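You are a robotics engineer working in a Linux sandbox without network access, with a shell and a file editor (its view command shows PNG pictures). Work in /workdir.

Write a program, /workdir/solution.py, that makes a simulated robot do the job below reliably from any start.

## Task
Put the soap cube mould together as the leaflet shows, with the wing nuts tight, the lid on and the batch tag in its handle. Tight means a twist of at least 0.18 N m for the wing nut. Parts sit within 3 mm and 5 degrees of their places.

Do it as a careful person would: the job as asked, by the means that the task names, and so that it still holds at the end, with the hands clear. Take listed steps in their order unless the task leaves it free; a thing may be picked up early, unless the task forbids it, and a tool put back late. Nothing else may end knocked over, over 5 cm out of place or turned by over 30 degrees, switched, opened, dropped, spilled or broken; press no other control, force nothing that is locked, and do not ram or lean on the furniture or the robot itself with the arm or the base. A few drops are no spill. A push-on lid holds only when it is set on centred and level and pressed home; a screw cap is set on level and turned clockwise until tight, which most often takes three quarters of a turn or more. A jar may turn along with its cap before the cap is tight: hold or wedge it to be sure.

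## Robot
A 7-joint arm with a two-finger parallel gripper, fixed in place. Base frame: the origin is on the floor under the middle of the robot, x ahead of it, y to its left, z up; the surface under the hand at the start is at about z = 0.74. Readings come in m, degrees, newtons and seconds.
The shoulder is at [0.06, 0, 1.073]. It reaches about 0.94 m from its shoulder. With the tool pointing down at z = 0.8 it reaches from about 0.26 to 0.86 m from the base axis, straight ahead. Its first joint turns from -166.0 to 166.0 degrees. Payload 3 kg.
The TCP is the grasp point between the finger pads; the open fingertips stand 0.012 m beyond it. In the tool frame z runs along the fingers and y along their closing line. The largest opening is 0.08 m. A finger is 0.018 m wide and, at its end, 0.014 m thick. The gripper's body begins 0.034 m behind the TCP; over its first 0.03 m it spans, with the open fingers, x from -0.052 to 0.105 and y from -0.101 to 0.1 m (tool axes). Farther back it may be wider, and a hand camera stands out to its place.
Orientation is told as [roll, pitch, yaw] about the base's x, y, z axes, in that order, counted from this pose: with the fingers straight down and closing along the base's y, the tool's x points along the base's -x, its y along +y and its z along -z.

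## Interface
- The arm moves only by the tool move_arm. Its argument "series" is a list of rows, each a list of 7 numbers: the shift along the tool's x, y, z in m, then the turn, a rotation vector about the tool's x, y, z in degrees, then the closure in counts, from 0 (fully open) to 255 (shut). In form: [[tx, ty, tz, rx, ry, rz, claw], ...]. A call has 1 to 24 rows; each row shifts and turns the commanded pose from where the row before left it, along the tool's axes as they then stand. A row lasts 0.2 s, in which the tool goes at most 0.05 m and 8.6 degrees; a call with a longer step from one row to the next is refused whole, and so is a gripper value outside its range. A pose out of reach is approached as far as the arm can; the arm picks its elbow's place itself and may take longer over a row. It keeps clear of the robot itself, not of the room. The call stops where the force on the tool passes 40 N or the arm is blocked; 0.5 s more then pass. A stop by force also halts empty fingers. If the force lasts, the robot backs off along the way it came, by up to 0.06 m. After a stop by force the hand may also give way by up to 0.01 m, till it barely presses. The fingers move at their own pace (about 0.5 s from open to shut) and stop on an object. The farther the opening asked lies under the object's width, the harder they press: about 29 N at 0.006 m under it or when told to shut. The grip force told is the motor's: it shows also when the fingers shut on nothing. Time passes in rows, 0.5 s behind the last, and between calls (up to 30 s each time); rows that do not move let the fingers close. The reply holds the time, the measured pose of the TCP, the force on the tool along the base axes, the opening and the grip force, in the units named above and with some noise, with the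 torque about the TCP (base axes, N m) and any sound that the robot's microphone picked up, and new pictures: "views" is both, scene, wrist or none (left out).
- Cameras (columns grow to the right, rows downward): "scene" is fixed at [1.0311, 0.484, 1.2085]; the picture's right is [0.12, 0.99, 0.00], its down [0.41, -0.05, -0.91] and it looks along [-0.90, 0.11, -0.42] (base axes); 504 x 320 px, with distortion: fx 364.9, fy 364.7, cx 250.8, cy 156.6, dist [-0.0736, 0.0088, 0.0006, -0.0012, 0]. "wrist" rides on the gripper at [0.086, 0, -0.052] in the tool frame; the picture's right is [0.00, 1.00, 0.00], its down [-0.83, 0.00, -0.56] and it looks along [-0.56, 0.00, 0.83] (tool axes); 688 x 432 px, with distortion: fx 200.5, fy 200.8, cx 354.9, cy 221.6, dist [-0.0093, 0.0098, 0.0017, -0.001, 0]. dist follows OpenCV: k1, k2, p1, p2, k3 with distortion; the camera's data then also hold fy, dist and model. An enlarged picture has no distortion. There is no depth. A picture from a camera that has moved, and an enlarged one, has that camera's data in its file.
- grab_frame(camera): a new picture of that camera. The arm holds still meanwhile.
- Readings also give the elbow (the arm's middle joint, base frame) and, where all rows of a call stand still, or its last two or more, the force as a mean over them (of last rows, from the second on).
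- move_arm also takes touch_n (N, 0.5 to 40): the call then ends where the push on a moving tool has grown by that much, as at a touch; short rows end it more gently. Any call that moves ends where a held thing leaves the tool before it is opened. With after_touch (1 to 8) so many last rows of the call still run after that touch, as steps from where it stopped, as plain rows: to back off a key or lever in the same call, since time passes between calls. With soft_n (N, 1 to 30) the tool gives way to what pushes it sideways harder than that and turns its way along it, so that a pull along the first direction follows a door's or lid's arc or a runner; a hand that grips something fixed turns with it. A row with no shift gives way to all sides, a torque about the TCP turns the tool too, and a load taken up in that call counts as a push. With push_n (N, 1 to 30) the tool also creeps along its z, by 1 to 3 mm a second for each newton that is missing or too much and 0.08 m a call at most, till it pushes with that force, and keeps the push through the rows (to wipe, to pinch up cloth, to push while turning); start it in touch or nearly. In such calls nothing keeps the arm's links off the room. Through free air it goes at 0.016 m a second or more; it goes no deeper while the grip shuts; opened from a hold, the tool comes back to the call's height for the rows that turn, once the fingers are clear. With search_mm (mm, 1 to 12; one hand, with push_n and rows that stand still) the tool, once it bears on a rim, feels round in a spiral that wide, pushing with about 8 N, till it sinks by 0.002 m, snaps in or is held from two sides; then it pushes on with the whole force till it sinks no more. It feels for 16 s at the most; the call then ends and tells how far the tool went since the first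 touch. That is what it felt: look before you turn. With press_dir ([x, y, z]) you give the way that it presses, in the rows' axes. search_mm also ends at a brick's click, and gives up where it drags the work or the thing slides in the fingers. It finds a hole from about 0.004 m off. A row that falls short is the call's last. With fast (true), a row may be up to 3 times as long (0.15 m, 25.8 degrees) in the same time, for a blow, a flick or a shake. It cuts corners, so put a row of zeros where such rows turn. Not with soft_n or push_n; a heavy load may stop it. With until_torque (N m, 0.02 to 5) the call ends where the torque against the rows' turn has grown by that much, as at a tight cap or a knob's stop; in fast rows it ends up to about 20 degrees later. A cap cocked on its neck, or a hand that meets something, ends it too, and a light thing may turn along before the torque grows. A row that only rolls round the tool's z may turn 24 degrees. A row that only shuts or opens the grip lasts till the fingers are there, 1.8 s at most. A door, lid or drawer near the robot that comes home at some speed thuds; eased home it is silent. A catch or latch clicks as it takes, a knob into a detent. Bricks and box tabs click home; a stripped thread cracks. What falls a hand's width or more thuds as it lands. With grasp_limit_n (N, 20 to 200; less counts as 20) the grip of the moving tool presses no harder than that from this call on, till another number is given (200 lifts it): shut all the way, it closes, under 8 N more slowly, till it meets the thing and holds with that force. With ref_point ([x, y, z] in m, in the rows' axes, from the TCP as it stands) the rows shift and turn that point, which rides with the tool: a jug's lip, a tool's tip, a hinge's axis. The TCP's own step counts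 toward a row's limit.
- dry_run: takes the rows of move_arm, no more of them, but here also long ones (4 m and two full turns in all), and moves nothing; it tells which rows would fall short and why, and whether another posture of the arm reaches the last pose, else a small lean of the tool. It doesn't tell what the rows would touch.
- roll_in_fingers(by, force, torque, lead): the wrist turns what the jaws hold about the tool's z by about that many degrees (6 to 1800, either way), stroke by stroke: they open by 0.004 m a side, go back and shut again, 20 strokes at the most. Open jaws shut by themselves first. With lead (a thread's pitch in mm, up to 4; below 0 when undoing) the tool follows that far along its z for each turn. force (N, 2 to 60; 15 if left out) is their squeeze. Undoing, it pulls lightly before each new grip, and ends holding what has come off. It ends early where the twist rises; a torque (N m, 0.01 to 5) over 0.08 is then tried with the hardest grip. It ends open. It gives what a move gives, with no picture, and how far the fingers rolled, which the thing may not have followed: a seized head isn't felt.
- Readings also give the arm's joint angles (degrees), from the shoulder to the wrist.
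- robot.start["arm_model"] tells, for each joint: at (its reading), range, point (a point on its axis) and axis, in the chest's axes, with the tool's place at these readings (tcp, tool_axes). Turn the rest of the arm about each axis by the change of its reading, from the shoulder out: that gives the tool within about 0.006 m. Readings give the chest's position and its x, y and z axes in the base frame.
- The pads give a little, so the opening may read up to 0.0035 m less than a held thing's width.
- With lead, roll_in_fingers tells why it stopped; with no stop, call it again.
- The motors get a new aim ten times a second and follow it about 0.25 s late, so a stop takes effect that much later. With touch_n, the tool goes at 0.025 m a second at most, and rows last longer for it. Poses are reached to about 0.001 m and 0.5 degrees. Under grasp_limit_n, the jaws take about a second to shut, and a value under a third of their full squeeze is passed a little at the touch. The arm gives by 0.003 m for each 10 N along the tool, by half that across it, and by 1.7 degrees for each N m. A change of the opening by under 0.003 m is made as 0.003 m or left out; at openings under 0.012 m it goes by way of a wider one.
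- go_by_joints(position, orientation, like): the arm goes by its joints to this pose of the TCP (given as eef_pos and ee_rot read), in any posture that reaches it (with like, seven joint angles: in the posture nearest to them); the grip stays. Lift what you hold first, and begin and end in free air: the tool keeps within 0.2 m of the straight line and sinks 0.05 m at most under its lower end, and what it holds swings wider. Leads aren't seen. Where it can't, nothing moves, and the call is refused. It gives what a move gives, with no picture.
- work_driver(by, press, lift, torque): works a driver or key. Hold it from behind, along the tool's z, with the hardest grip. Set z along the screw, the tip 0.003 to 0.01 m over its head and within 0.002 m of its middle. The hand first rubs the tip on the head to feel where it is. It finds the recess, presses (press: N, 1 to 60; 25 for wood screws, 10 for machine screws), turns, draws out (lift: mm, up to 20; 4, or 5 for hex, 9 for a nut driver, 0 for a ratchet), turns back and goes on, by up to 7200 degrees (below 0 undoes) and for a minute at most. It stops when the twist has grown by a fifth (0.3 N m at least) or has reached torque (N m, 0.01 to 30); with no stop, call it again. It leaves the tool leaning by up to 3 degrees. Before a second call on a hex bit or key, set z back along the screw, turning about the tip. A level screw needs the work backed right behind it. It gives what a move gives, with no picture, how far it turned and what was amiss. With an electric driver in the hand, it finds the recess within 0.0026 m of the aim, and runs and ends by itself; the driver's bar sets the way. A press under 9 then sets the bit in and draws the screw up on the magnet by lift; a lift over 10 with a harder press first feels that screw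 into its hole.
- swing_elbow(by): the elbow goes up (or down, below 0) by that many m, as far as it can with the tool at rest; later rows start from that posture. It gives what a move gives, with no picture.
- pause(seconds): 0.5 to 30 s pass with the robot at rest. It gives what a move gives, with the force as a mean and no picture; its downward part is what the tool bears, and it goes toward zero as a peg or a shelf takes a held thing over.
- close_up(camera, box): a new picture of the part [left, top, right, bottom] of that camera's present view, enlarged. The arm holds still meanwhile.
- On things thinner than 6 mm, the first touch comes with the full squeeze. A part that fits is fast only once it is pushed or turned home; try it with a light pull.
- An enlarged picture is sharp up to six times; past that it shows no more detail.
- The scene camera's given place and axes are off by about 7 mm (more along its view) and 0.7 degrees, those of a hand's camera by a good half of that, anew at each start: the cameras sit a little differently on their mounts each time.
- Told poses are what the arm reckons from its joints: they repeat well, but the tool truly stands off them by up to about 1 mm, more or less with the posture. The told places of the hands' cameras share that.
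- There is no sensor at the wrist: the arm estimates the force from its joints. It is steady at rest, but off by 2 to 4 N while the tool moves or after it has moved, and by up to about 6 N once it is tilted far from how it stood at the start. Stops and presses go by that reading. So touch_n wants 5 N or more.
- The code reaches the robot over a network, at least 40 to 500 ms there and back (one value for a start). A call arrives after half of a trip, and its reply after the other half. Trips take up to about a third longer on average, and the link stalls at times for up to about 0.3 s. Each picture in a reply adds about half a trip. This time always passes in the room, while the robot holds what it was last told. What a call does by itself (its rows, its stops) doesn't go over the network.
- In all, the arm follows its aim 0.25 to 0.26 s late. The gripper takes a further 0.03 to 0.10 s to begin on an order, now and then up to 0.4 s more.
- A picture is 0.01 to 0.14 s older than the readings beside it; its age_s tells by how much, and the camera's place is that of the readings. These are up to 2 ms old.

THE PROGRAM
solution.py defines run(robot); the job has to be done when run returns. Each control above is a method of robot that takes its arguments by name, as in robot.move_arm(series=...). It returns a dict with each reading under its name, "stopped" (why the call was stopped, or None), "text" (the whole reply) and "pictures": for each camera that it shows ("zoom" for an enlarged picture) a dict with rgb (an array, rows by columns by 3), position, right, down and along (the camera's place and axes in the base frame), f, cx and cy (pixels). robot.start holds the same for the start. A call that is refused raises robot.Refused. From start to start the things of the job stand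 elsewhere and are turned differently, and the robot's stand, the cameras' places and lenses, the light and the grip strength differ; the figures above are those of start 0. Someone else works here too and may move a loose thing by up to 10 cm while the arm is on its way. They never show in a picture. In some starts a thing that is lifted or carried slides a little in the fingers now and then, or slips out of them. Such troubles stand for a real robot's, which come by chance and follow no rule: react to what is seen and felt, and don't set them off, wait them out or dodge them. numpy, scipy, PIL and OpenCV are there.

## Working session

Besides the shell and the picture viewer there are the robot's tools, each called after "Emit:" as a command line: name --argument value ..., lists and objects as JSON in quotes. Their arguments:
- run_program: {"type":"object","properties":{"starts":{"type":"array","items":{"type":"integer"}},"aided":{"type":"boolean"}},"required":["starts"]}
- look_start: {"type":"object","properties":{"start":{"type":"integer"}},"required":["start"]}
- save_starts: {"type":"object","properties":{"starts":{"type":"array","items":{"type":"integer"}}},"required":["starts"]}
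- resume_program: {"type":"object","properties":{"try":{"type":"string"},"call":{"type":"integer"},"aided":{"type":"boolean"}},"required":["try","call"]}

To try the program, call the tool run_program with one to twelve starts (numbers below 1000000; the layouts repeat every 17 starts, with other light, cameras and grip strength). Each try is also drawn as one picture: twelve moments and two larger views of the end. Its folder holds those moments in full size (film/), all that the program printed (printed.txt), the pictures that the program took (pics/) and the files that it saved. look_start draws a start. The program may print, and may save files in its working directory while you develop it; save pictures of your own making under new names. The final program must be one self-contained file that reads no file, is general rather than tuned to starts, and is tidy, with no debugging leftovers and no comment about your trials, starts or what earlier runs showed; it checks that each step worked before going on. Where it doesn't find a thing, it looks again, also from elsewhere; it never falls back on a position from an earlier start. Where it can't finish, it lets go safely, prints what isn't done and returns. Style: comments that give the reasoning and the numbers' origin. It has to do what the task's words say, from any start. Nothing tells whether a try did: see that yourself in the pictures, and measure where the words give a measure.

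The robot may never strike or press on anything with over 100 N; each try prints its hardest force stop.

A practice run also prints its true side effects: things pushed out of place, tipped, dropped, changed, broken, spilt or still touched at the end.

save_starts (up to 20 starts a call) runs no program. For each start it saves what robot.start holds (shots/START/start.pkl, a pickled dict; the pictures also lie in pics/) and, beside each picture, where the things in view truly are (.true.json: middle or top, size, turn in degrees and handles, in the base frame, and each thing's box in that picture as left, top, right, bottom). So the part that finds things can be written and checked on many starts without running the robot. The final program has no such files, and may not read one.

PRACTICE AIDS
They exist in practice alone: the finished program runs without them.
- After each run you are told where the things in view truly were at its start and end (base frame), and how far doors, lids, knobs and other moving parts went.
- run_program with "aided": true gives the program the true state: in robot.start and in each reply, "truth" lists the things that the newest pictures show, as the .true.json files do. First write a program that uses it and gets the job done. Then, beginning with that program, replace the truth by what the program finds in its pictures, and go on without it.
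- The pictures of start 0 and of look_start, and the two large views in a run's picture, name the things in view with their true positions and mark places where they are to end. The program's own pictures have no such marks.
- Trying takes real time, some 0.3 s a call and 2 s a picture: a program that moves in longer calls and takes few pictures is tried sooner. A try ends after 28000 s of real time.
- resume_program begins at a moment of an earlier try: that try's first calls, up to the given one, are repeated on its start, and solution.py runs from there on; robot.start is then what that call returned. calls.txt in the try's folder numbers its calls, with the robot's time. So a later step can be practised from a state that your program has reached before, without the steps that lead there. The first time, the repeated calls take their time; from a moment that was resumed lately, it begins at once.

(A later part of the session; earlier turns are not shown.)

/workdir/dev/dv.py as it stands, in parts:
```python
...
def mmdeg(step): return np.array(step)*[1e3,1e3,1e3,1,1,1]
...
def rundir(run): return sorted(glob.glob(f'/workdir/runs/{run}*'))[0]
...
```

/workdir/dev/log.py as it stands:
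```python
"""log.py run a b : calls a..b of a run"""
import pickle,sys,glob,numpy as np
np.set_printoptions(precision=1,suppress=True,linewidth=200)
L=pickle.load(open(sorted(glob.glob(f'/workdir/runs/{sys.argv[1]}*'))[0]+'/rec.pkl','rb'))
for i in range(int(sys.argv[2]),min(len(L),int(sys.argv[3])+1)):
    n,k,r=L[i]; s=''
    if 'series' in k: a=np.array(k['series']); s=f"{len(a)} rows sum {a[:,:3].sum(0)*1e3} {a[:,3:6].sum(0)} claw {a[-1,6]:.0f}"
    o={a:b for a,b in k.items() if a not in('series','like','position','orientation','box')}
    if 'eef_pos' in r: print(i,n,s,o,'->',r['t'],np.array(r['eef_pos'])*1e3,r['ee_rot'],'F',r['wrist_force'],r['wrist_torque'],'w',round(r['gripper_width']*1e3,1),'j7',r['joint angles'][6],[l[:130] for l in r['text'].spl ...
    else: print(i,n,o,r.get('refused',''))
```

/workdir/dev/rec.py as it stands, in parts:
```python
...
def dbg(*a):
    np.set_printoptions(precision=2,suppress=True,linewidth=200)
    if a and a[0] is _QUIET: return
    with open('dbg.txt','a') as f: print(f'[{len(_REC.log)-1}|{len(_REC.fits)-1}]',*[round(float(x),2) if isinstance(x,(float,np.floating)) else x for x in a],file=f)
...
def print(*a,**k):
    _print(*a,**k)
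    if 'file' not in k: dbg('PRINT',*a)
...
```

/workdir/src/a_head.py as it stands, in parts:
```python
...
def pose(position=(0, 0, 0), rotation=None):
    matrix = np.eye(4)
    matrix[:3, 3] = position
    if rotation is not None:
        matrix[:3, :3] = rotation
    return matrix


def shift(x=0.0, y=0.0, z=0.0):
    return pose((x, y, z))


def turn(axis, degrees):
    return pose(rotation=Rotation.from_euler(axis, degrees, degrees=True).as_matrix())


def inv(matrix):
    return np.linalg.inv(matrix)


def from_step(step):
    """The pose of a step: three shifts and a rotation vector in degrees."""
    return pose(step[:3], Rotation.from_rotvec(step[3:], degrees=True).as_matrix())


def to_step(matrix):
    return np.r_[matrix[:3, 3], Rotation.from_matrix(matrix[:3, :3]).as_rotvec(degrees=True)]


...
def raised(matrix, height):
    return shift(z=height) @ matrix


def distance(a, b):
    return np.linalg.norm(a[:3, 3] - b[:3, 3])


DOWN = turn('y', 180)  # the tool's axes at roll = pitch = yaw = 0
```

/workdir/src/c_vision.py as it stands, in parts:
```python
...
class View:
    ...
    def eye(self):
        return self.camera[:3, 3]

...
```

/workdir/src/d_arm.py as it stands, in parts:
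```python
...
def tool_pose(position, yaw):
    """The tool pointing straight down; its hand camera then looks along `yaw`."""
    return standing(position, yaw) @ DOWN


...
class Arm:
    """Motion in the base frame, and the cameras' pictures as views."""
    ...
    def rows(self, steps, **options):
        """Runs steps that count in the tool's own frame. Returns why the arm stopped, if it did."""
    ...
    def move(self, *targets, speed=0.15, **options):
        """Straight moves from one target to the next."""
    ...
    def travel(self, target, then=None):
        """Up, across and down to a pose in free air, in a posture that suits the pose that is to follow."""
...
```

```bash
cd /workdir && awk '/===== short wall/{f=1} /===== long divider/{f=0} f' runs/021_start3/dbg.txt | grep -v 'stopped: stopped in row' | cut -c1-150 | awk 'NR<=22 || /mould|=====|check|PRINT|part/' | head -70
```

```text
[111|43] ===== short wall grasp 0 0 0 yaw 89 way 0.0 t 193.3
[115|45]   part  [-0.25 -0.71  0.38 -0.06  0.09  0.1 ] 0.96 75
[120|45]   lifted 11.2 [-0.3 -0.8 -2.3] [ 0.18 -0.15  0.  ]
[125|46]   mould [ 0.08 -0.04  0.51  0.01 -0.01  0.04] 0.9 | part [ 0.61 -0.15 -0.51  0.35 -0.16  0.06] 0.84 135
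[125|47]   mould [ 0.07 -0.04  0.52  0.01 -0.02  0.03] 0.9 | part [ 0.65 -0.16 -0.56  0.35 -0.18  0.06] 0.84 135
[127|47]   down  (0, 0, 0) [-0.01 -1.1   0.08  0.04  0.05 -0.38] [ 1.5 -1.2  1.4]
[131|48]   mould [-0.13 -0.1   0.55 -0.02 -0.03 -0.01] 0.89 | part [-0.12 -1.7   0.75 -0.76 -0.02 -0.35] 0.92 150
[131|48]   check [-0.8  -1.81  0.15 -0.79  0.    0.  ]
[131|48] ===== short wall grasp 0 0 0 yaw 89 way 0.0 t 223.3
[135|50]   part  [ 0.36  0.54  0.3   0.06 -0.19  0.01] 0.95 70
[140|50]   lifted 11.2 [-0.3 -0.1 -1.9] [ 0.17 -0.1  -0.11]
[145|51]   mould [ 0.59 -0.14  0.56  0.   -0.04  0.07] 0.89 | part [ 0.8  -0.19 -0.42  0.4  -0.18  0.14] 0.86 168
[145|52]   mould [ 0.57 -0.15  0.57  0.   -0.04  0.07] 0.89 | part [ 0.84 -0.19 -0.46  0.41 -0.22  0.14] 0.86 168
[147|52]   down  (0, 0, 0) [ 0.92  1.62 28.34 -0.06 -0.28  0.09] [ 1.2  0.1 -1.1]
[149|52]   down  (0, 0, 0) [-0.25 -0.57 23.44 -0.16  0.12 -0.1 ] [-1.  -0.1  2.5]
[151|52]   down  (0, 0.8, 0) [-0.69  0.59 24.14 -0.06  0.01  0.5 ] [ 0.2 -1.7 -0.1]
[153|52]   down  (0, -0.8, 0) [ 1.23 -0.46 23.04 -0.06  0.02 -0.1 ] [0.3 0.1 1.2]
[155|52]   down  (0.8, 0, 0) [ 0.12 -0.08 22.54 -0.06  0.02 -0.  ] [1.3 0.1 2.7]
[157|52]   down  (-0.8, 0, 0) [-0.48 -0.1  22.34 -0.06  0.02 -0.  ] [-0.6 -2.   1.1]
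[159|52]   down  (0, 0, 0.5) [-0.39  0.5  22.34  0.44  0.02  0.39] [-0.1  0.6  0.2]
[161|52]   down  (0, 0, -0.5) [-0.46 -0.43 21.94 -0.36  0.12 -0.5 ] [ 0.1  0.  -0.6]
[163|52]   down  (0.8, 0.8, 0) [ 0.9   0.79 22.04  0.14  0.02 -0.01] [-0.6  0.1  1.5]
[172|53]   mould [-0.28 -0.04  0.57 -0.05 -0.05 -0.03] 0.89 | part [-0.08  0.01 -0.51 -0.24 -0.01 -0.78] 0.33 169
[172|54]   mould [-0.3  -0.05  0.58 -0.05 -0.04 -0.03] 0.89 | part [-6.94  0.26  5.48 -0.28 -5.18 -0.56] 0.33 167
[199|55]   mould [ 0.03 -0.06  0.69 -0.01 -0.03  0.  ] 0.89 | part [-0.49  0.21 -0.24 -0.38  0.17 -0.14] 0.34 169
[199|56]   mould [ 0.02 -0.06  0.69 -0.   -0.03  0.01] 0.89 | part [ 1.96  0.16  0.47 -0.12  1.06 -0.17] 0.42 170
[224|56] PRINT the short wall would not go in; looking again
[248|72] ===== short wall grasp 0 0 0 yaw 89 way 0.0 t 384.4
[252|74]   part  [ 0.06  0.88  0.2   0.05 -0.05 -0.01] 0.94 72
[262|75]   mould [-0.02  0.22  0.52 -0.02 -0.02 -0.01] 0.89 | part [-0.08 -0.18 -0.11  0.12 -0.05 -0.12] 0.87 168
[262|76]   mould [-0.02  0.22  0.52 -0.02 -0.02 -0.01] 0.89 | part [-0.08 -0.18 -0.11  0.12 -0.06 -0.12] 0.87 168
[268|77]   mould [-0.08  0.29  0.44  0.    0.02  0.  ] 0.88 | part [ 0.32 -0.52  0.62  0.35 -0.05  0.26] 0.9 156
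[268|77]   check [ 0.38 -0.45  0.14  0.33 -0.05 -0.21]
```

```bash
cd /workdir && for s in 3 16; do echo "--- $s"; awk '/===== nut/{f=1} f' runs/021_start$s/dbg.txt | grep -v 'force on the tool changed' | grep -vE ' 0\.(0|1|2|3)[0-9]?$' | grep -v mould | cut -c1-170 | head -42; done
```

```text
--- 3
[432|109] ===== nut [0.12 0.07] pitch 0.0 yaws 336.35 72.35 t 681.0
[447|109] spots [ 132. -244.] [ 338. -222.] [ 384. -248.] [ 136. -178.] [-316.  172.] [-364.  240.] [-350.  228.] [-328.  196.] [-334.  214.] [186. 212.] [-30. 154.] [392
[454|133]   nut [241.03 431.19 752.82] tilt 122.63 xtilt -0.25 yaw 1.87 low 741.09 0.76
[454|133]   stand up tips tilt 122.63 pitch 45 40 end 180 swing 90 [202.44 482.43 748.9 ]
[461|133]   at nut [ 0.    0.07 -0.34  0.41  0.4  -0.1 ] [-1.7 -1.2  2.3]
[463|133]   lifted 31.6 [-1.9 -1.8  0.8]
[468|133]   set down [-0.52  0.38 -0.59 -0.01  0.1   0.13] [-0.9  0.4  1.4]
[478|157]   nut [192.26 481.92 750.33] tilt 0.13 xtilt 0.11 yaw -88.58 low 750.31 0.81
[485|157]   at nut [ 0.35 -0.27  0.33  0.2   0.3   0.02] [0.6 0.9 1.3]
[487|157]   lifted 31.6 [-0.6 -0.7 -2.1]
[492|159]   in hand [-0.1   0.18 -0.04  0.08 -0.15 -0.09]
[494|159]   on stud [ 0.58  0.43  8.83  0.28 -0.45 -0.14] [-1.2  2.   1.9]
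[497|159]   turned  [-0.3   0.29  7.53  0.48 -0.05  0.06] [ 2.9  1.1 -1.2] [ 0.01  0.11 -0.22]
[499|159]   pull None [-0.3   0.29  7.53  0.48 -0.05  0.06] [ 1.7  0.6 -4.7] None
[547|159]    stopped: stopped in row 7: the torque grew by the amount asked; the commanded p [-0.5  0.1  0.5] [ 0.19 -0.03  0.01] 15.7
[548|159]   free [ 0.   -0.12 -0.22] 144.7
[549|159]    stopped: stopped in row 19: the torque grew by the amount asked; the commanded  [ 0.1 -0.3  0.5] [0.24 0.   0.16] 20.2
[549|159]   tight True stroke 10 lean 0 [0.24 0.   0.16] [ 0.1 -0.3  0.5] 110.8 20.2
[557|183]   nut [242.15 743.67 829.95] tilt 0.1 xtilt -0.04 yaw 152.98 low 829.94 0.87
[557|183] ===== nut [-0.12 -0.07] pitch 0.0 yaws 356.66 92.66 t 946.5
[564|207]   nut [445.7  453.05 749.91] tilt 0.29 xtilt -0.23 yaw 107.23 low 749.87 0.8
[564|207] PRINT the hand finds no room at a wing nut; looking again
[583|209] survey 6 views, missing 0
[583|209] ===== nut [-0.12 -0.07] pitch 0.0 yaws 356.66 92.66 t 1010.0
[590|233]   nut [494.72 427.47 748.75] tilt 94.82 xtilt 18.46 yaw -12.83 low 740.49 0.84
[590|233]   stand up tips tilt 94.83 pitch 30 40 end 180 swing 30 [491.45 523.93 748.9 ]
[597|233]   at nut [-1.71  0.72 -1.76 -0.01 -0.2   0.15] [-1.8 -1.7  6.3]
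[599|233]   lifted 31.1 [-1.1 -0.9 -0.5]
[604|233]   set down [ 0.33  0.47 -0.22  0.05  0.1  -0.17] [-0.4  1.6  1. ]
[614|257]   nut [489.61 527.53 749.77] tilt 0.18 xtilt -0.18 yaw -144.49 low 749.75 0.83
[614|257]   stand up tips tilt 0.01 pitch 5 0 end 0 swing -30 [491.45 523.93 748.9 ]
[621|257]   at nut [-0.1  -1.19 -0.43 -0.01  0.    0.11] [0.  1.1 1.8]
[623|257]   lifted 31.6 [-0.5  0.9  0.1]
[628|257]   set down [ 0.08  0.23 -0.68  0.   -0.1   0.21] [0.  1.5 0.9]
[638|281]   nut [491.   523.81 750.17] tilt 0.05 xtilt -0.04 yaw -174.26 low 750.16 0.83
[645|281]   at nut [-0.17 -0.22 -0.23  0.3   0.1  -0.16] [-0.5  0.2  0.9]
[647|281]   lifted 31.6 [ 0.4  0.9 -0.2]
[652|283]   in hand [-0.22  0.35 -0.94  0.08 -0.07 -0.17]
[654|283]   on stud [-0.13  0.33  7.76 -0.02 -0.07  0.47] [-0.4  1.3  1.2]
[657|283]   turned  [-0.14  0.01  6.86 -0.02 -0.27 -0.23] [-0.8  0.2  0.6] [ 0.11 -0.01 -0.39]
[659|283]   pull None [-0.14  0.01  6.86 -0.02 -0.27 -0.13] [-0.4  0.9 -4.9] None
[707|283]    stopped: stopped in row 7: the torque grew by the amount asked; the commanded p [-0.6  1.3  0.3] [ 0.01 -0.19  0.03] 19.9
--- 16
[305|85] ===== nut [0.12 0.07] pitch 0.0 yaws 329.26 65.26 t 471.0
[323|85] spots [ 430. -232.] [ 318. -232.] [ 280. -220.] [ 446. -162.] [-260.  224.] [306. 242.] [248. 196.] [296. 226.] [262. 238.] [-430.  214.] [518. 142.] [-466.  176
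[330|109]   nut [639.17 429.4  752.16] tilt 123.0 xtilt 0.21 yaw 5.47 low 740.34 0.78
[330|109]   stand up tips tilt 123.0 pitch 45 40 end 180 swing 0 [477.81 485.52 748.28]
[337|109]   at nut [-0.1  -0.64 -0.28 -0.19 -0.1  -0.09] [0.7 1.1 1.8]
[339|109]   lifted 31.2 [ 0.3  1.  -0.7]
[344|109]   set down [ 0.08  0.27  0.12 -0.01  0.    0.13] [ 0.3 -1.2  3. ]
[354|133]   nut [476.19 495.78 749.29] tilt 0.68 xtilt -0.66 yaw 5.91 low 749.19 0.8
[361|133]   at nut [ 0.22  0.52  0.09 -0.    0.   -0.19] [ 0.1 -0.9  1.8]
[363|133]   lifted 31.2 [ 0.2  0.4 -0.2]
[368|135]   in hand [ 0.52  0.9   0.15  0.15 -0.24 -0.16]
[370|135]   on stud [ 0.42 -0.34  7.9   0.15 -0.24 -0.03] [-0.6 -0.4  0.8]
[373|135]   turned  [ 0.16  0.13  6.9   0.45 -0.04  0.17] [-1.9  2.2  0.7] [ 0.16 -0.04  0.01]
[375|135]   pull None [ 0.25  0.14  6.9   0.35 -0.04  0.27] [-0.7  0.5 -3.7] None
[419|135]    stopped: stopped in row 9: the torque grew by the amount asked; the commanded p [ 0.3 -0.2  0.7] [0.13 0.14 0.3 ] 20.0
[420|135]   free [ 0.2  -0.01  0.26] 74.3
[421|135]   tight False stroke 9 lean 0 [-0.02  0.29  0.22] [0.9 0.2 0.5] 26.1 20.4
[429|159]   nut [338.17 736.65 829.75] tilt 1.01 xtilt 0.82 yaw 67.67 low 829.6 0.88
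[434|159]    stopped: stopped in row 9: the torque grew by the amount asked; the commanded p [-0.4 -0.8  1.2] [ 0.03 -0.05  0.03] 16.8
[435|159]   free [ 0.02 -0.18  0.24] 117.2
[436|159]    stopped: stopped in row 18: the torque grew by the amount asked; the commanded  [0.4 0.3 0.6] [0.13 0.13 1.28] 19.6
[436|159]   tight True stroke 0 lean 0 [0.13 0.13 1.28] [0.4 0.3 0.6] 85.4 19.6
[444|183]   nut [339.99 733.68 829.57] tilt 0.55 xtilt 0.1 yaw -53.36 low 829.49 0.82
[444|183] ===== nut [-0.12 -0.07] pitch 0.0 yaws 347.39 83.39 t 757.6
[451|207]   nut [527.42 431.9  752.36] tilt 122.81 xtilt -1.25 yaw -5.98 low 740.36 0.8
[451|207]   stand up tips tilt 122.81 pitch 45 40 end 180 swing 30 [509.81 484.99 748.28]
[458|207]   at nut [-0.6   0.09 -0.29  0.23  0.    0.23] [2.8 1.2 0.6]
[460|207]   lifted 31.2 [ 1.4  1.2 -2.8]
[465|207]   set down [-0.66  0.18  0.4  -0.01 -0.    0.02] [ 1.9 -1.6  3. ]
[475|231]   nut [509.78 494.79 749.19] tilt 0.61 xtilt -0.02 yaw -169.14 low 749.11 0.79
[475|231] PRINT the hand finds no room at a wing nut; looking again
[491|233] survey 5 views, missing 0
[491|233] ===== nut [-0.12 -0.07] pitch 0.0 yaws 347.39 83.39 t 866.3
[498|257]   nut [493.31 446.79 749.28] tilt 0.09 xtilt 0.08 yaw 1.41 low 749.27 0.82
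[505|257]   at nut [-0.01 -0.09 -0.12 -0.3  -0.2   0.01] [-0.1 -0.3  2.6]
[507|257]   lifted 31.2 [ 0.1 -0.2  0.7]
[512|259]   in hand [ 0.4   0.76 -0.4   0.07  0.02 -0.05]
[514|259]   on stud [ 0.17 -0.35  7.91  0.17  0.12  0.16] [-0.4  0.9  1.9]
[517|259]   turned  [ 0.27 -0.37  6.91 -0.03  0.22 -0.34] [-1.2 -0.9 -0.1] [0.15 0.09 0.14]
[519|259]   pull None [ 0.27 -0.37  6.91 -0.03  0.22 -0.24] [-0.9  0.  -6. ] None
[567|259]    stopped: stopped in row 5: the torque grew by the amount asked; the commanded p [ 0.  -0.5 -0.4] [0.03 0.07 0.24] 16.8
[568|259]   free [0.11 0.03 0.2 ] 170.2
```

```bash
cd /workdir && ls runs/021_start3 | head -20; ls runs/021_start3/pics | wc -l; cat dev/dv.py; cat dev/sf.py; cat dev/build.py; cat dev/resume.py dev/x_boot.py; ls dev; du -sh runs
```

```text
calls.txt
dbg.txt
film
film.png
fits.pkl
pics
printed.txt
rec.pkl
solution.py
states.pkl
524
import sys,pickle,glob,json,time,os
for f in sorted(glob.glob('/workdir/src/*.py')): exec(compile(open(f).read(),f,'exec'))
from PIL import Image, ImageDraw
np.set_printoptions(precision=2,suppress=True,linewidth=170)
MT=pose((.086,-.0016,-.0518),Rotation.from_matrix(np.array([[0,1,0],[-.827,0,-.5622],[-.5622,0,.827]]).T).as_matrix())
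def overlay(view,things,others=(),scale=2,crop=False,hand=False,gain=1.):
    im=cv2.resize(np.clip(view.rgb*gain,0,255).astype(np.uint8),None,fx=scale,fy=scale,interpolation=cv2.INTER_CUBIC)
    if hand and len(view.hand):
        u,v=np.meshgrid(np.arange(0,view.extent[0],4),np.arange(0,view.extent[1],4)); uv=np.c_[u.ravel(),v.ravel()]
        P=apply(view.camera,np.c_[(uv-view.centre)/view.focal,np.ones(len(uv))])
        for q in uv[view.hidden(P,view.hand)]: cv2.circle(im,tuple(int(a) for a in (q+.5)*scale),1,(255,0,255),-1)
    e=Edges(view,things,others,.001) if things else None
    if e is not None and len(e.points):
        g,w=e.match(np.zeros(len(e.points)),np.hypot(1,.4*MM/e.pixel_size))
        for p,n,ww in zip(e.pixels,e.normals,w):
            t=np.array([n[1],-n[0]])*2.5/scale; a=((p-t+.5)*scale-.5)*16; b=((p+t+.5)*scale-.5)*16
            cv2.line(im,tuple(int(x) for x in a),tuple(int(x) for x in b),(0,255,0) if ww>.5 else (255,255,0) if ww>.15 else (255,0,0),1,cv2.LINE_AA,4)
        if crop:
            lo=np.maximum((e.pixels.min(0)-15)*scale,0).astype(int); hi=((e.pixels.max(0)+15)*scale).astype(int); im=im[lo[1]:hi[1],lo[0]:hi[0]]
    return im
def sheet(ims,out='/workdir/m1.png',width=1500,labels=None):
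    x=y=h=0; pos=[]
    for i in ims:
        if x+i.shape[1]>width and x>0: x=0;y+=h+3;h=0
        pos.append((x,y)); x+=i.shape[1]+3; h=max(h,i.shape[0])
    W=Image.new('RGB',(max(p[0]+i.shape[1] for p,i in zip(pos,ims)),y+h)); d=ImageDraw.Draw(W)
    for k,(p,i) in enumerate(zip(pos,ims)):
        W.paste(Image.fromarray(np.ascontiguousarray(i).astype(np.uint8)),p)
        if labels: d.text((p[0]+2,p[1]+2),str(labels[k]),fill=(255,255,0))
    W.save(out)
def mmdeg(step): return np.array(step)*[1e3,1e3,1e3,1,1,1]
def dbg(*a): print(*a)
def load(run,idx):
    "picture dict of call idx in a run folder"
    f=glob.glob(f'/workdir/runs/{run}/pics/{idx:03d}_*.json')[-1]; d=json.load(open(f)); d['rgb']=np.array(Image.open(f[:-5]+'.png').convert('RGB')); return d
def zooms(run): return [int(os.path.basename(f)[:3]) for f in sorted(glob.glob(f'/workdir/runs/{run}/pics/*_zoom.json'))]
def pics(run): return [int(os.path.basename(f)[:3]) for f in sorted(glob.glob(f'/workdir/runs/{run}/pics/*.json'))]
SHN={s.name:s for s in (BASE,LONG_WALL,SHORT_WALL,LONG_DIVIDER,SHORT_DIVIDER,BAR,LID,TAG,NUT)}
def rundir(run): return sorted(glob.glob(f'/workdir/runs/{run}*'))[0]
def nth(run,k):
    f=sorted(glob.glob(rundir(run)+'/pics/*_zoom.json'),key=lambda f:int(os.path.basename(f).split('_')[0]))[k]; d=json.load(open(f)); d['rgb']=np.array(Image.open(f[:-5]+'.png').convert('RGB')); return d
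def fits(run): return pickle.load(open(rundir(run)+'/fits.pkl','rb'))
def refit(run,k):
    "views, freedoms, others of a recorded fit"
    f=fits(run)[k]; P=[Part(SHN[n],p) for n,p in f['parts']]; V=[View(nth(run,o),c,t,op) for o,c,t,op in f['views']]
    return V,[Freedom([P[i] for i in idx],sp,se,pv,None if v is None else V[v]) for idx,sp,se,pv,v,_ in f['freedoms']],[Part(SHN[n],p) for n,p in f['others']]
def show_fit(fit,scale=1.5,gain=1.2,crop=False):
    return [overlay(v,[Part(p.shape,fit.place_of(p,v)) for p in fit.parts],fit.others,scale=scale,gain=gain,crop=crop) for v in fit.views]
SURVEY={s:(f'013_start{s}' if s in (1,2,5,6,7) else f'014_start{s}') for s in range(17)}
def survey(s):
    run=SURVEY[s]; d=pickle.load(open(rundir(run)+'/survey.pkl','rb'))
    d['views']=[View(nth(run,o),c,t,op) for o,t,c,op in d['views']]; return d
SH={'long mould wall':LONG_WALL,'short mould wall':SHORT_WALL,'long divider':LONG_DIVIDER,'short divider':SHORT_DIVIDER,'clamp bar':BAR,'mould lid':LID,'batch tag':TAG,'wing nut':NUT}
def true_parts(s):
    th={}
    for t in survey_truth(s): th[(t['name'],tuple(t['centre']))]=t
    for c in ('scene','wrist'):
        for t in json.load(open(f'/workdir/shots/{s}/pics/000_{c}.true.json'))['things']: th[(t['name'],tuple(t['centre']))]=t
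    out=[]
    for t in th.values():
        if t['name'] in SH:
            sh=SH[t['name']]; p=Part(sh,standing(np.array(t['centre'])-(0,0,sh.size[2]/2),t['yaw']-(90 if sh is BAR else 0))); p.t=t
            if not any(q.shape is sh and distance(q.place,p.place)<.003 for q in out): out.append(p)
    return out
def survey_truth(s): return pickle.load(open(rundir(SURVEY[s])+'/survey.pkl','rb'))['truth']
"""sf.py run scale fit... : overlays of recorded fits (redone with the present code) -> m1.png"""
from dv import *
run=sys.argv[1]; ims=[];lab=[]
for k in sys.argv[3:]:
    g=Fit(*refit(run,int(k))); print(k,[mmdeg(f.step) for f in (g.freedoms[0],g.freedoms[-1])],round(g.support,2))
    ims+=show_fit(g,float(sys.argv[2])); lab+=[f"{k} {g.parts[-1].shape.name} {g.support:.2f}"]*len(g.views)
sheet(ims,width=2100,labels=lab)
"""build.py [extra.py] [--embed name=file.pkl] : dev build (with recorder); build.py --final : clean build"""
import sys,glob,re,base64,zlib,pickle
src=''.join(open(f).read() for f in sorted(glob.glob('/workdir/src/*.py')))
if '--final' in sys.argv:
    out=[l for l in src.split('\n') if not l.strip().startswith('dbg(')]
    src='\n'.join(out).rstrip('\n')+'\n'
else:
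    src+='\nimport base64 as _b64, zlib as _zl\nEMB={}\n'
    for f in sys.argv[1:]:
        if '=' in f:
            n,p=f.split('=')
            if ':' in p: p,k=p.split(':'); raw=pickle.load(open(p,'rb'))[int(k)]
            else: raw=open(p,'rb').read()
            src+=f"EMB[{n!r}]=_zl.decompress(_b64.b64decode({base64.b64encode(zlib.compress(raw)).decode()!r}))\n"
        else: src+='\n'+open(f).read()
    src+=open('/workdir/dev/rec.py').read()
compile(src,'solution.py','exec'); open('/workdir/solution.py','w').write(src)
"""resume.py RUN CALL [extra.py] : builds a solution that goes on from a saved state (CALL must be a key of states.pkl; without CALL lists them)"""
import sys,glob,pickle,subprocess
d=sorted(glob.glob(f'/workdir/runs/{sys.argv[1]}*'))[0]; S=pickle.load(open(d+'/states.pkl','rb'))
if len(sys.argv)<3: print({k:pickle.loads(v)['left'] for k,v in S.items()}); sys.exit()
pickle.dump(pickle.load(open(d+'/rec.pkl','rb'))[0][2],open('/tmp/st.pkl','wb'))
subprocess.run(['python3','/workdir/dev/build.py','start=/tmp/st.pkl',f'state={d}/states.pkl:{sys.argv[2]}','/workdir/dev/x_boot.py',*sys.argv[3:]])
def boot(robot):
    st=_pk.loads(EMB['start']); now=robot.start
    robot.start=st; 
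    for p,sh in zip(('wrist','scene'),((432,688,3),(320,504,3))): st['pictures'][p]['rgb']=np.zeros(sh)
    arm=Arm(robot); arm._read(now); arm.aim=arm.tool
    d=_pk.loads(EMB['state']); arm.mount,arm.room_camera,arm.claw=d['mount'],d['room'],d['claw']
    S={s.name:s for s in (BASE,LONG_WALL,SHORT_WALL,LONG_DIVIDER,SHORT_DIVIDER,BAR,LID,TAG,NUT)}
    bench=Bench(arm); bench.base=d['base']; bench.white=d['white']; bench.built=[Part(S[n],p,s) for n,p,s in d['built']]; bench.loose=[Part(S[n],p) for n,p in d['loose']]
    return arm,bench,[*WALLS_AND_DIVIDERS,*BARS,*NUTS,*LID_AND_TAG][-d['left']:]
def run(robot):
    arm,bench,todo=boot(robot)
    try: work(arm,bench,todo)
    except Trouble as e: print('Stopped',e,len(todo))
    let_go(arm)
build.py
dims.py
dv.py
lib0.py
log.py
m0.npy
meas.py
reach.py
rec.py
resume.py
s011.pkl
sf.py
show.py
spots.pkl
t1.py
t10.py
t11.py
t12.py
t13.py
t14.py
t15.py
t16.py
t17.py
t18.py
t19.py
t2.py
t20.py
t21.py
t3.py
t4.py
t5.py
t6.py
t7.py
t8.py
t9.py
x_aided.py
x_boot.py
x_survey.py
x_t.py
732M	runs
```

```bash
cd /workdir && cat dev/rec.py && cd dev && python3 sf.py 021_start3 1.0 48 51 53 75
```

```text
# ---- development recorder (not part of the final program)
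import pickle as _pk, traceback as _tb, time as _tm
class Recorder:
    def __init__(s,robot):
        s.r=robot; s.Refused=robot.Refused; s.start=robot.start; s.log=[('start',{},s._strip(robot.start))]; s.n=0; s.fits=[]
    def _strip(s,rep):
        d=dict(rep); d['pictures']={k:{a:b for a,b in p.items() if a!='rgb'} for k,p in rep.get('pictures',{}).items()}; return d
    def __getattr__(s,name):
        def f(**k):
            try: rep=getattr(s.r,name)(**k)
            except s.r.Refused as e:
                s.log.append((name,k,{'refused':str(e)})); raise
            for p in rep.get('pictures',{}).values(): p['ordinal']=s.n; s.n+=1
            s.log.append((name,k,s._strip(rep))); return rep
        return f
    def save(s): _pk.dump(s.log,open('rec.pkl','wb')); _pk.dump(s.fits,open('fits.pkl','wb'))
_REC=None
def dbg(*a):
    np.set_printoptions(precision=2,suppress=True,linewidth=200)
    if a and a[0] is _QUIET: return
    with open('dbg.txt','a') as f: print(f'[{len(_REC.log)-1}|{len(_REC.fits)-1}]',*[round(float(x),2) if isinstance(x,(float,np.floating)) else x for x in a],file=f)
_print=print
def print(*a,**k):
    _print(*a,**k)
    if 'file' not in k: dbg('PRINT',*a)
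def mmdeg(step): return np.array(step)*[1e3,1e3,1e3,1,1,1]
_vi=View.__init__
def _v(self,picture,camera,tool=None,opening=0.): _vi(self,picture,camera,tool,opening); self.ordinal=picture.get('ordinal'); self._o=opening; self._t=tool
View.__init__=_v
_fi=Fit.__init__
def _f(self,views,freedoms,others=()):
    _fi(self,views,freedoms,others)
    nm=lambda L:[(t.shape.name,t.place.copy()) for t in L]
    _REC.fits.append(dict(parts=nm(self.parts),views=[(v.ordinal,v.camera.copy(),v._t,v._o) for v in views],others=nm(others),support=self.support,call=len(_REC.log)-1,
        freedoms=[([self.parts.index(p) for p in f.parts],f.spread,f.search,f.pivot,None if f.view is None else views.index(f.view),f.step) for f in freedoms]))
Fit.__init__=_f
_inner=run
def run(robot):
    global _REC
    _REC=Recorder(robot); t0=_tm.time()
    try: _inner(_REC)
    except Exception: print(_tb.format_exc()[-700:])
    finally: _REC.save(); print('real s',round(_tm.time()-t0),'cpu',round(_tm.process_time()))
def save_state(arm,bench,todo):
    _STATES[len(_REC.log)-1]=_pk.dumps(dict(mount=arm.mount,room=arm.room_camera,base=bench.base,white=bench.white,built=[(p.shape.name,p.place,p.seat) for p in bench.built],loose=[(p.shape.name,p.place) for p in bench.loose],left=len(todo),claw=arm.claw))
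    _pk.dump(_STATES,open('states.pkl','wb')); return _QUIET
_STATES={}; _QUIET=object()
48 [array([-0.13, -0.1 ,  0.55, -0.02, -0.03, -0.01]), array([-0.12, -1.7 ,  0.75, -0.76, -0.02, -0.35])] 0.89
51 [array([ 0.59, -0.14,  0.56,  0.  , -0.04,  0.07]), array([ 0.8 , -0.19, -0.42,  0.4 , -0.18,  0.14])] 0.88
53 [array([-0.28, -0.04,  0.57, -0.05, -0.05, -0.03]), array([-0.08,  0.01, -0.51, -0.24, -0.01, -0.78])] 0.82
75 [array([-0.02,  0.22,  0.52, -0.02, -0.02, -0.01]), array([-0.08, -0.18, -0.11,  0.12, -0.05, -0.12])] 0.89
```

View /workdir/m1.png

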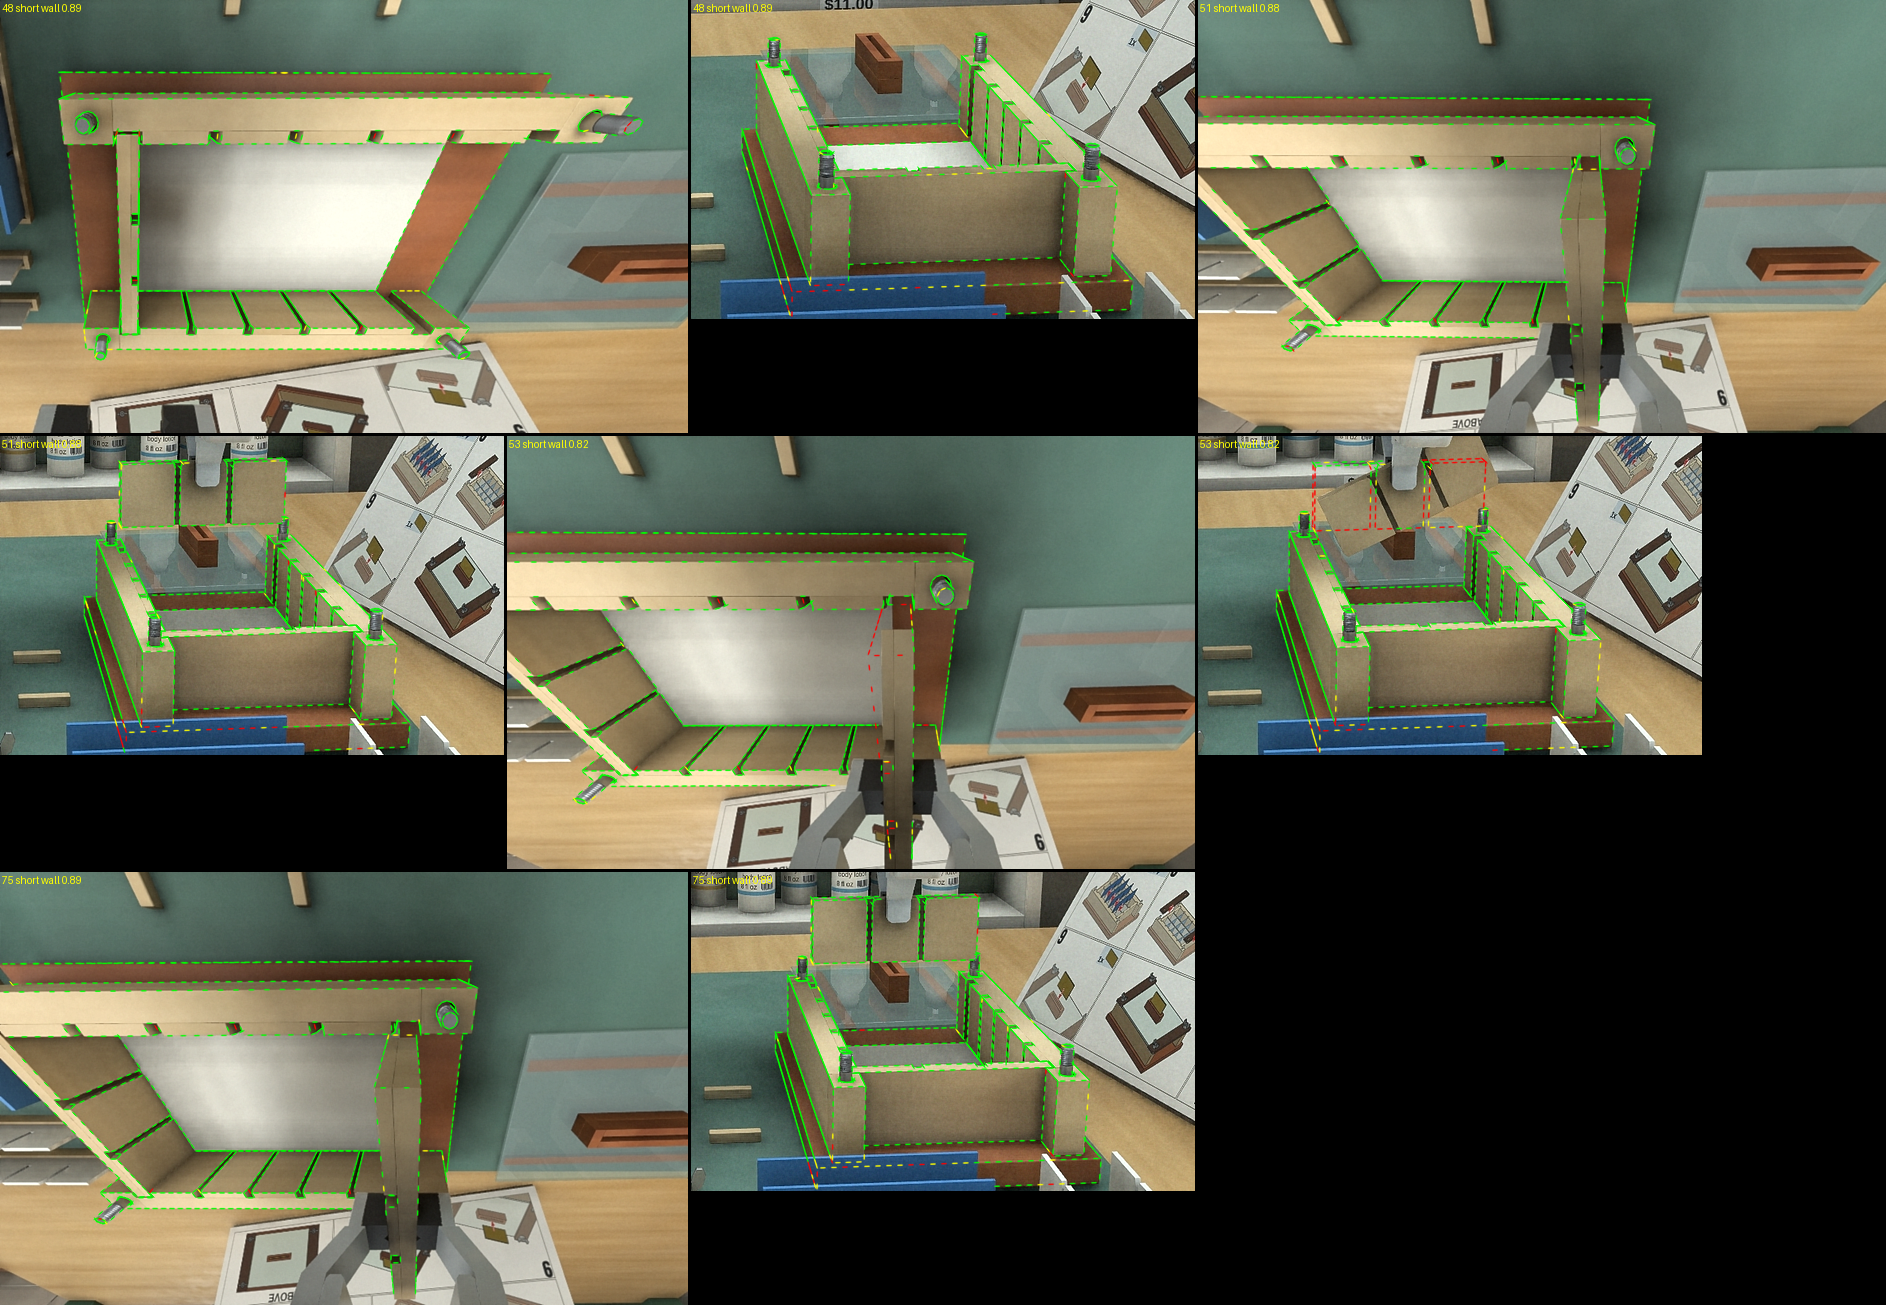

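```bash
cd /workdir/dev && cat > t22.py <<'EOF'
from dv import *
def toolof(r): return pose(r['eef_pos'], Rotation.from_euler('xyz', r['ee_rot'], degrees=True).as_matrix()) @ DOWN
for run in sys.argv[1:]:
    L=pickle.load(open(rundir(run)+'/rec.pkl','rb'))
    aim=toolof(L[0][2]); out=[]; load=False
    for i,(n,k,r) in enumerate(L[:330]):
        if 'eef_pos' not in r: continue
        t=toolof(r)
        if n=='move_arm':
            for s in k['series']: aim=aim@from_step(np.array(s[:6]))
            load=k['series'][-1][6]==255
            err=mmdeg(to_step(inv(aim)@t))
            nxt=L[i+1]
            if load and nxt[1].get('touch_n') and not k.get('touch_n'): out.append((i,err,len(k['series']),np.abs(np.array(k['series'])[0,:6]*[1e3,1e3,1e3,1,1,1]).round(2)))
            if r['stopped'] or 'out of reach' in r['text']: aim=t
            elif not load and not np.any(k['series'][-1][:6]) and distance(aim,t)>.0008: aim=t
        else: aim=t
    for o in out[:22]: print(o[0],o[1],o[2],o[3])
EOF
python3 t22.py 021_start3; python3 log.py 021_start3 143 148 | cut -c1-260
```

```text
52 [-0.03  0.13  0.19 -0.02 -0.17 -0.04] 7 [ 0.    0.02 26.47  0.01  0.    0.01]
70 [-0.56  0.3   0.48 -0.16  0.32  0.  ] 3 [0.31 0.07 8.96 0.12 0.04 0.01]
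72 [ 0.5  -0.62  0.5  -0.06 -0.28  0.  ] 2 [0.79 0.39 3.   0.16 0.22 0.  ]
92 [-0.41 -0.07 -0.08 -0.12 -0.19 -0.37] 3 [0.31 0.02 8.39 0.19 0.04 0.12]
94 [-0.11  0.33  0.4  -0.12 -0.09 -0.17] 2 [0.32 0.49 2.99 0.12 0.09 0.27]
96 [-0.89  0.73  2.1  -0.22  0.01  0.53] 2 [1.9  0.52 2.98 0.08 0.39 0.17]
98 [-0.73  1.03  2.41 -0.52  0.11  0.33] 2 [0.97 2.94 3.02 0.02 0.11 0.53]
100 [ 1.07 -0.08  1.31  0.48 -0.19 -0.47] 2 [0.14 0.29 3.01 0.82 0.31 0.43]
102 [-0.83 -0.08  0.5   0.58 -0.29 -0.17] 2 [1.24 0.59 2.99 0.02 0.01 0.27]
104 [-0.03 -0.08  1.2   0.38 -0.19  0.03] 2 [0.24 0.38 3.   0.28 0.01 0.43]
106 [ 0.17 -0.27  0.1   0.38  0.01 -0.77] 2 [0.66 0.98 3.   0.38 0.01 0.87]
126 [ 0.33  1.21 -0.17  0.04 -0.05  0.38] 3 [0.32 0.16 8.49 0.17 0.07 0.01]
146 [-0.11  0.93  0.77  0.16 -0.08 -0.1 ] 3 [0.28 0.18 8.47 0.18 0.09 0.06]
148 [ 0.26 -0.65 -0.71  0.06  0.32 -0.09] 2 [0.69 1.65 3.01 0.06 0.28 0.1 ]
150 [ 0.28 -0.15  0.2   0.16  0.22 -0.49] 2 [0.14 1.26 3.   0.16 0.12 0.11]
152 [-0.45  0.06  0.1   0.06  0.12  0.11] 2 [0.66 1.43 3.01 0.06 0.02 0.49]
154 [ 1.06 -0.25 -0.1   0.06  0.12  0.01] 2 [0.45 0.43 3.   0.06 0.02 0.11]
156 [-0.33 -0.16 -0.    0.06  0.12  0.01] 2 [0.94 0.06 3.   0.06 0.02 0.01]
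158 [ 0.36 -0.16  0.3  -0.44  0.02  0.01] 2 [0.46 0.08 3.   0.06 0.01 0.51]
160 [ 0.55 -0.55  0.2   0.46  0.12  0.01] 2 [0.36 0.12 3.   0.44 0.03 0.89]
162 [-0.22 -0.12  0.   -0.14  0.02  0.01] 2 [1.14 0.96 3.01 0.36 0.11 0.51]
164 [ 0.36  0.33 -0.2  -0.14  0.02  0.01] 2 [1.73 1.45 3.01 0.14 0.02 0.01]
143 move_arm 4 rows sum [-0.4  1.3 65.4] [ 0.2  0.1 -0.3] claw 255 {} -> 243.9 [  7.  681.3 884.2] [-0.3, 0.1, 88.9] F [0.0, -0.2, 0.4] [0.33, -0.01, -0.13] w 11.2 j7 7.2 
144 close_up {'camera': 'wrist'} 
145 close_up {'camera': 'scene'} 
146 move_arm 3 rows sum [-0.6 -0.4 16.9] [-0.4  0.2 -0.1] claw 255 {} -> 246.8 [  7.7 681.7 867.2] [0.2, 0.1, 88.9] F [-0.2, 0.0, 0.7] [0.32, 0.02, -0.03] w 11.2 j7 6.9 
147 move_arm 12 rows sum [-0.2 -0.4 56. ] [ 0. -0. -0.] claw 255 {'touch_n': 10} -> 249.1 [  7.  682.3 843.3] [0.3, -0.1, 88.9] F [1.2, 0.1, -1.1] [0.3, -0.15, -0.18] w 11.8 j7 7.1 ["stopped in row 8: the force on the tool changed by as much as was asked; the 
148 move_arm 2 rows sum [ 0.7 -1.7 -3. ] [-0.1  0.3  0.1] claw 255 {} -> 250.3 [  9.3 681.3 847. ] [0.3, 0.5, 88.9] F [0.1, -0.8, -1.1] [0.22, -0.16, -0.21] w 11.8 j7 6.8 
```

```bash
cd /workdir && cat > dev/x_prec.py <<'EOF'
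def run(robot):
    arm=Arm(robot); rng=np.random.default_rng(1)
    def err(t): return mmdeg(to_step(inv(t)@arm.tool))
    R={}
    for pos,yaw in (((0.05,0.68,0.90),89),((0.28,0.70,0.88),0)):
        home=tool_pose(pos,yaw)
        for rep in range(6):
            arm.travel(raised(home@turn('z',rng.uniform(-20,20)),0.05)); arm.travel(raised(home,0.017))
            t=home@from_step(rng.normal(size=6)*[.0005,.0005,0,.2,.2,.2])
            arm.move(t,speed=0.06,rest=1); R.setdefault('hover',[]).append(err(t))
            arm.rows([np.zeros(6)]*2); R.setdefault('rest',[]).append(err(t))
            off=np.eye(4)
            for k in range(3):
                # integral correction, with a 1.5 mm step along z
                t=t@shift(z=0.0015)
                e=inv(t@shift(z=-0.0015))@arm.tool
                step=to_step(inv(e)@shift(z=0.0015))
                arm.rows([step,np.zeros(6)]); R.setdefault(f'corr{k}',[]).append(err(t))
            for k in range(2):
                t=t@shift(z=0.005)
                arm.rows([np.r_[0,0,.005,0,0,0]],touch_n=10); R.setdefault(f'touch{k}',[]).append(err(t))
            t=t@shift(z=0.015)
            arm.rows([np.r_[0,0,.005,0,0,0]]*3,touch_n=10); R.setdefault(f'touch15',[]).append(err(t))
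            t=t@shift(z=0.005)
            arm.rows([np.r_[0,0,.001,0,0,0]]*5); R.setdefault(f'slow',[]).append(err(t))
    for k,v in R.items(): dbg(k,'\n',np.array(v)); print(k,np.sqrt(np.mean(np.square(v),0)).round(2))
EOF
python3 dev/build.py dev/x_prec.py
```

```text
(no output)
```

Emit:
run_program --starts '[0]'

```text
start 0: the program ran to its end; ended at 185 s after 173 calls; force stops 0; side effects: wj mould base is still touched; picture: runs/022_start0/film.png
truly, at the start (base frame, m): cube mould base middle [0.165, 0.67, 0.793], turned 0.0 degrees; long mould wall middle [-0.115, 0.565, 0.774], turned 0.0 degrees; short mould wall middle [0.52, 0.605, 0.774], turned -90.0 degrees; long divider middle [0.46, 0.75, 0.771], turned 0.0 degrees; clamp bar middle [0.165, 0.535, 0.762], turned 90.0 degrees; long mould wall middle [-0.115, 0.51, 0.774], turned 180.0 degrees; short mould wall middle [0.565, 0.605, 0.774], turned 90.0 degrees; long divider middle [0.46, 0.708, 0.771], turned 0.0 degrees; clamp bar middle [0.165, 0.473, 0.762], turned 90.0 degrees; short divider middle [0.35, 0.605, 0.771], turned 90.0 degrees; short divider middle [0.391, 0.605, 0.771], turned 90.0 degrees; short divider middle [0.432, 0.605, 0.771], turned 90.0 degrees; short divider middle [0.473, 0.605, 0.771], turned 90.0 degrees; mould lid middle [-0.167, 0.719, 0.767], turned 18.0 degrees; batch tag middle [0.535, 0.49, 0.774], turned 0.0 degrees; wing nut middle [0.452, 0.469, 0.758], turned 166.0 degrees
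truly, at the end (base frame, m): cube mould base middle [0.165, 0.67, 0.793], turned 0.0 degrees; long mould wall middle [-0.115, 0.565, 0.774], turned 0.0 degrees; short mould wall middle [0.52, 0.605, 0.774], turned -90.0 degrees; long divider middle [0.46, 0.75, 0.771], turned 0.0 degrees; clamp bar middle [0.165, 0.535, 0.762], turned 90.0 degrees; long mould wall middle [-0.115, 0.51, 0.774], turned 180.0 degrees; short mould wall middle [0.565, 0.605, 0.774], turned 90.0 degrees; long divider middle [0.46, 0.708, 0.771], turned 0.0 degrees; clamp bar middle [0.165, 0.473, 0.762], turned 90.0 degrees; short divider middle [0.35, 0.605, 0.771], turned 90.0 degrees; short divider middle [0.391, 0.605, 0.771], turned 90.0 degrees; short divider middle [0.432, 0.605, 0.771], turned 90.0 degrees; short divider middle [0.473, 0.605, 0.771], turned 90.0 degrees; mould lid middle [-0.167, 0.719, 0.767], turned 18.0 degrees; batch tag middle [0.535, 0.49, 0.774], turned 0.0 degrees; wing nut middle [0.452, 0.469, 0.758], turned 166.0 degrees
hover [0.38 0.23 0.36 0.18 0.2  0.16]
rest [0.36 0.25 0.33 0.18 0.2  0.16]
corr0 [0.32 0.42 0.52 0.17 0.21 0.22]
corr1 [0.43 0.44 0.45 0.15 0.18 0.21]
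corr2 [0.32 0.37 0.4  0.13 0.25 0.23]
touch0 [0.27 0.4  0.53 0.14 0.25 0.23]
touch1 [0.22 0.48 0.5  0.14 0.25 0.23]
touch15 [0.3  0.5  0.37 0.14 0.25 0.23]
slow [0.21 0.67 2.71 0.4  0.3  0.23]
real s 112 cpu 1
```

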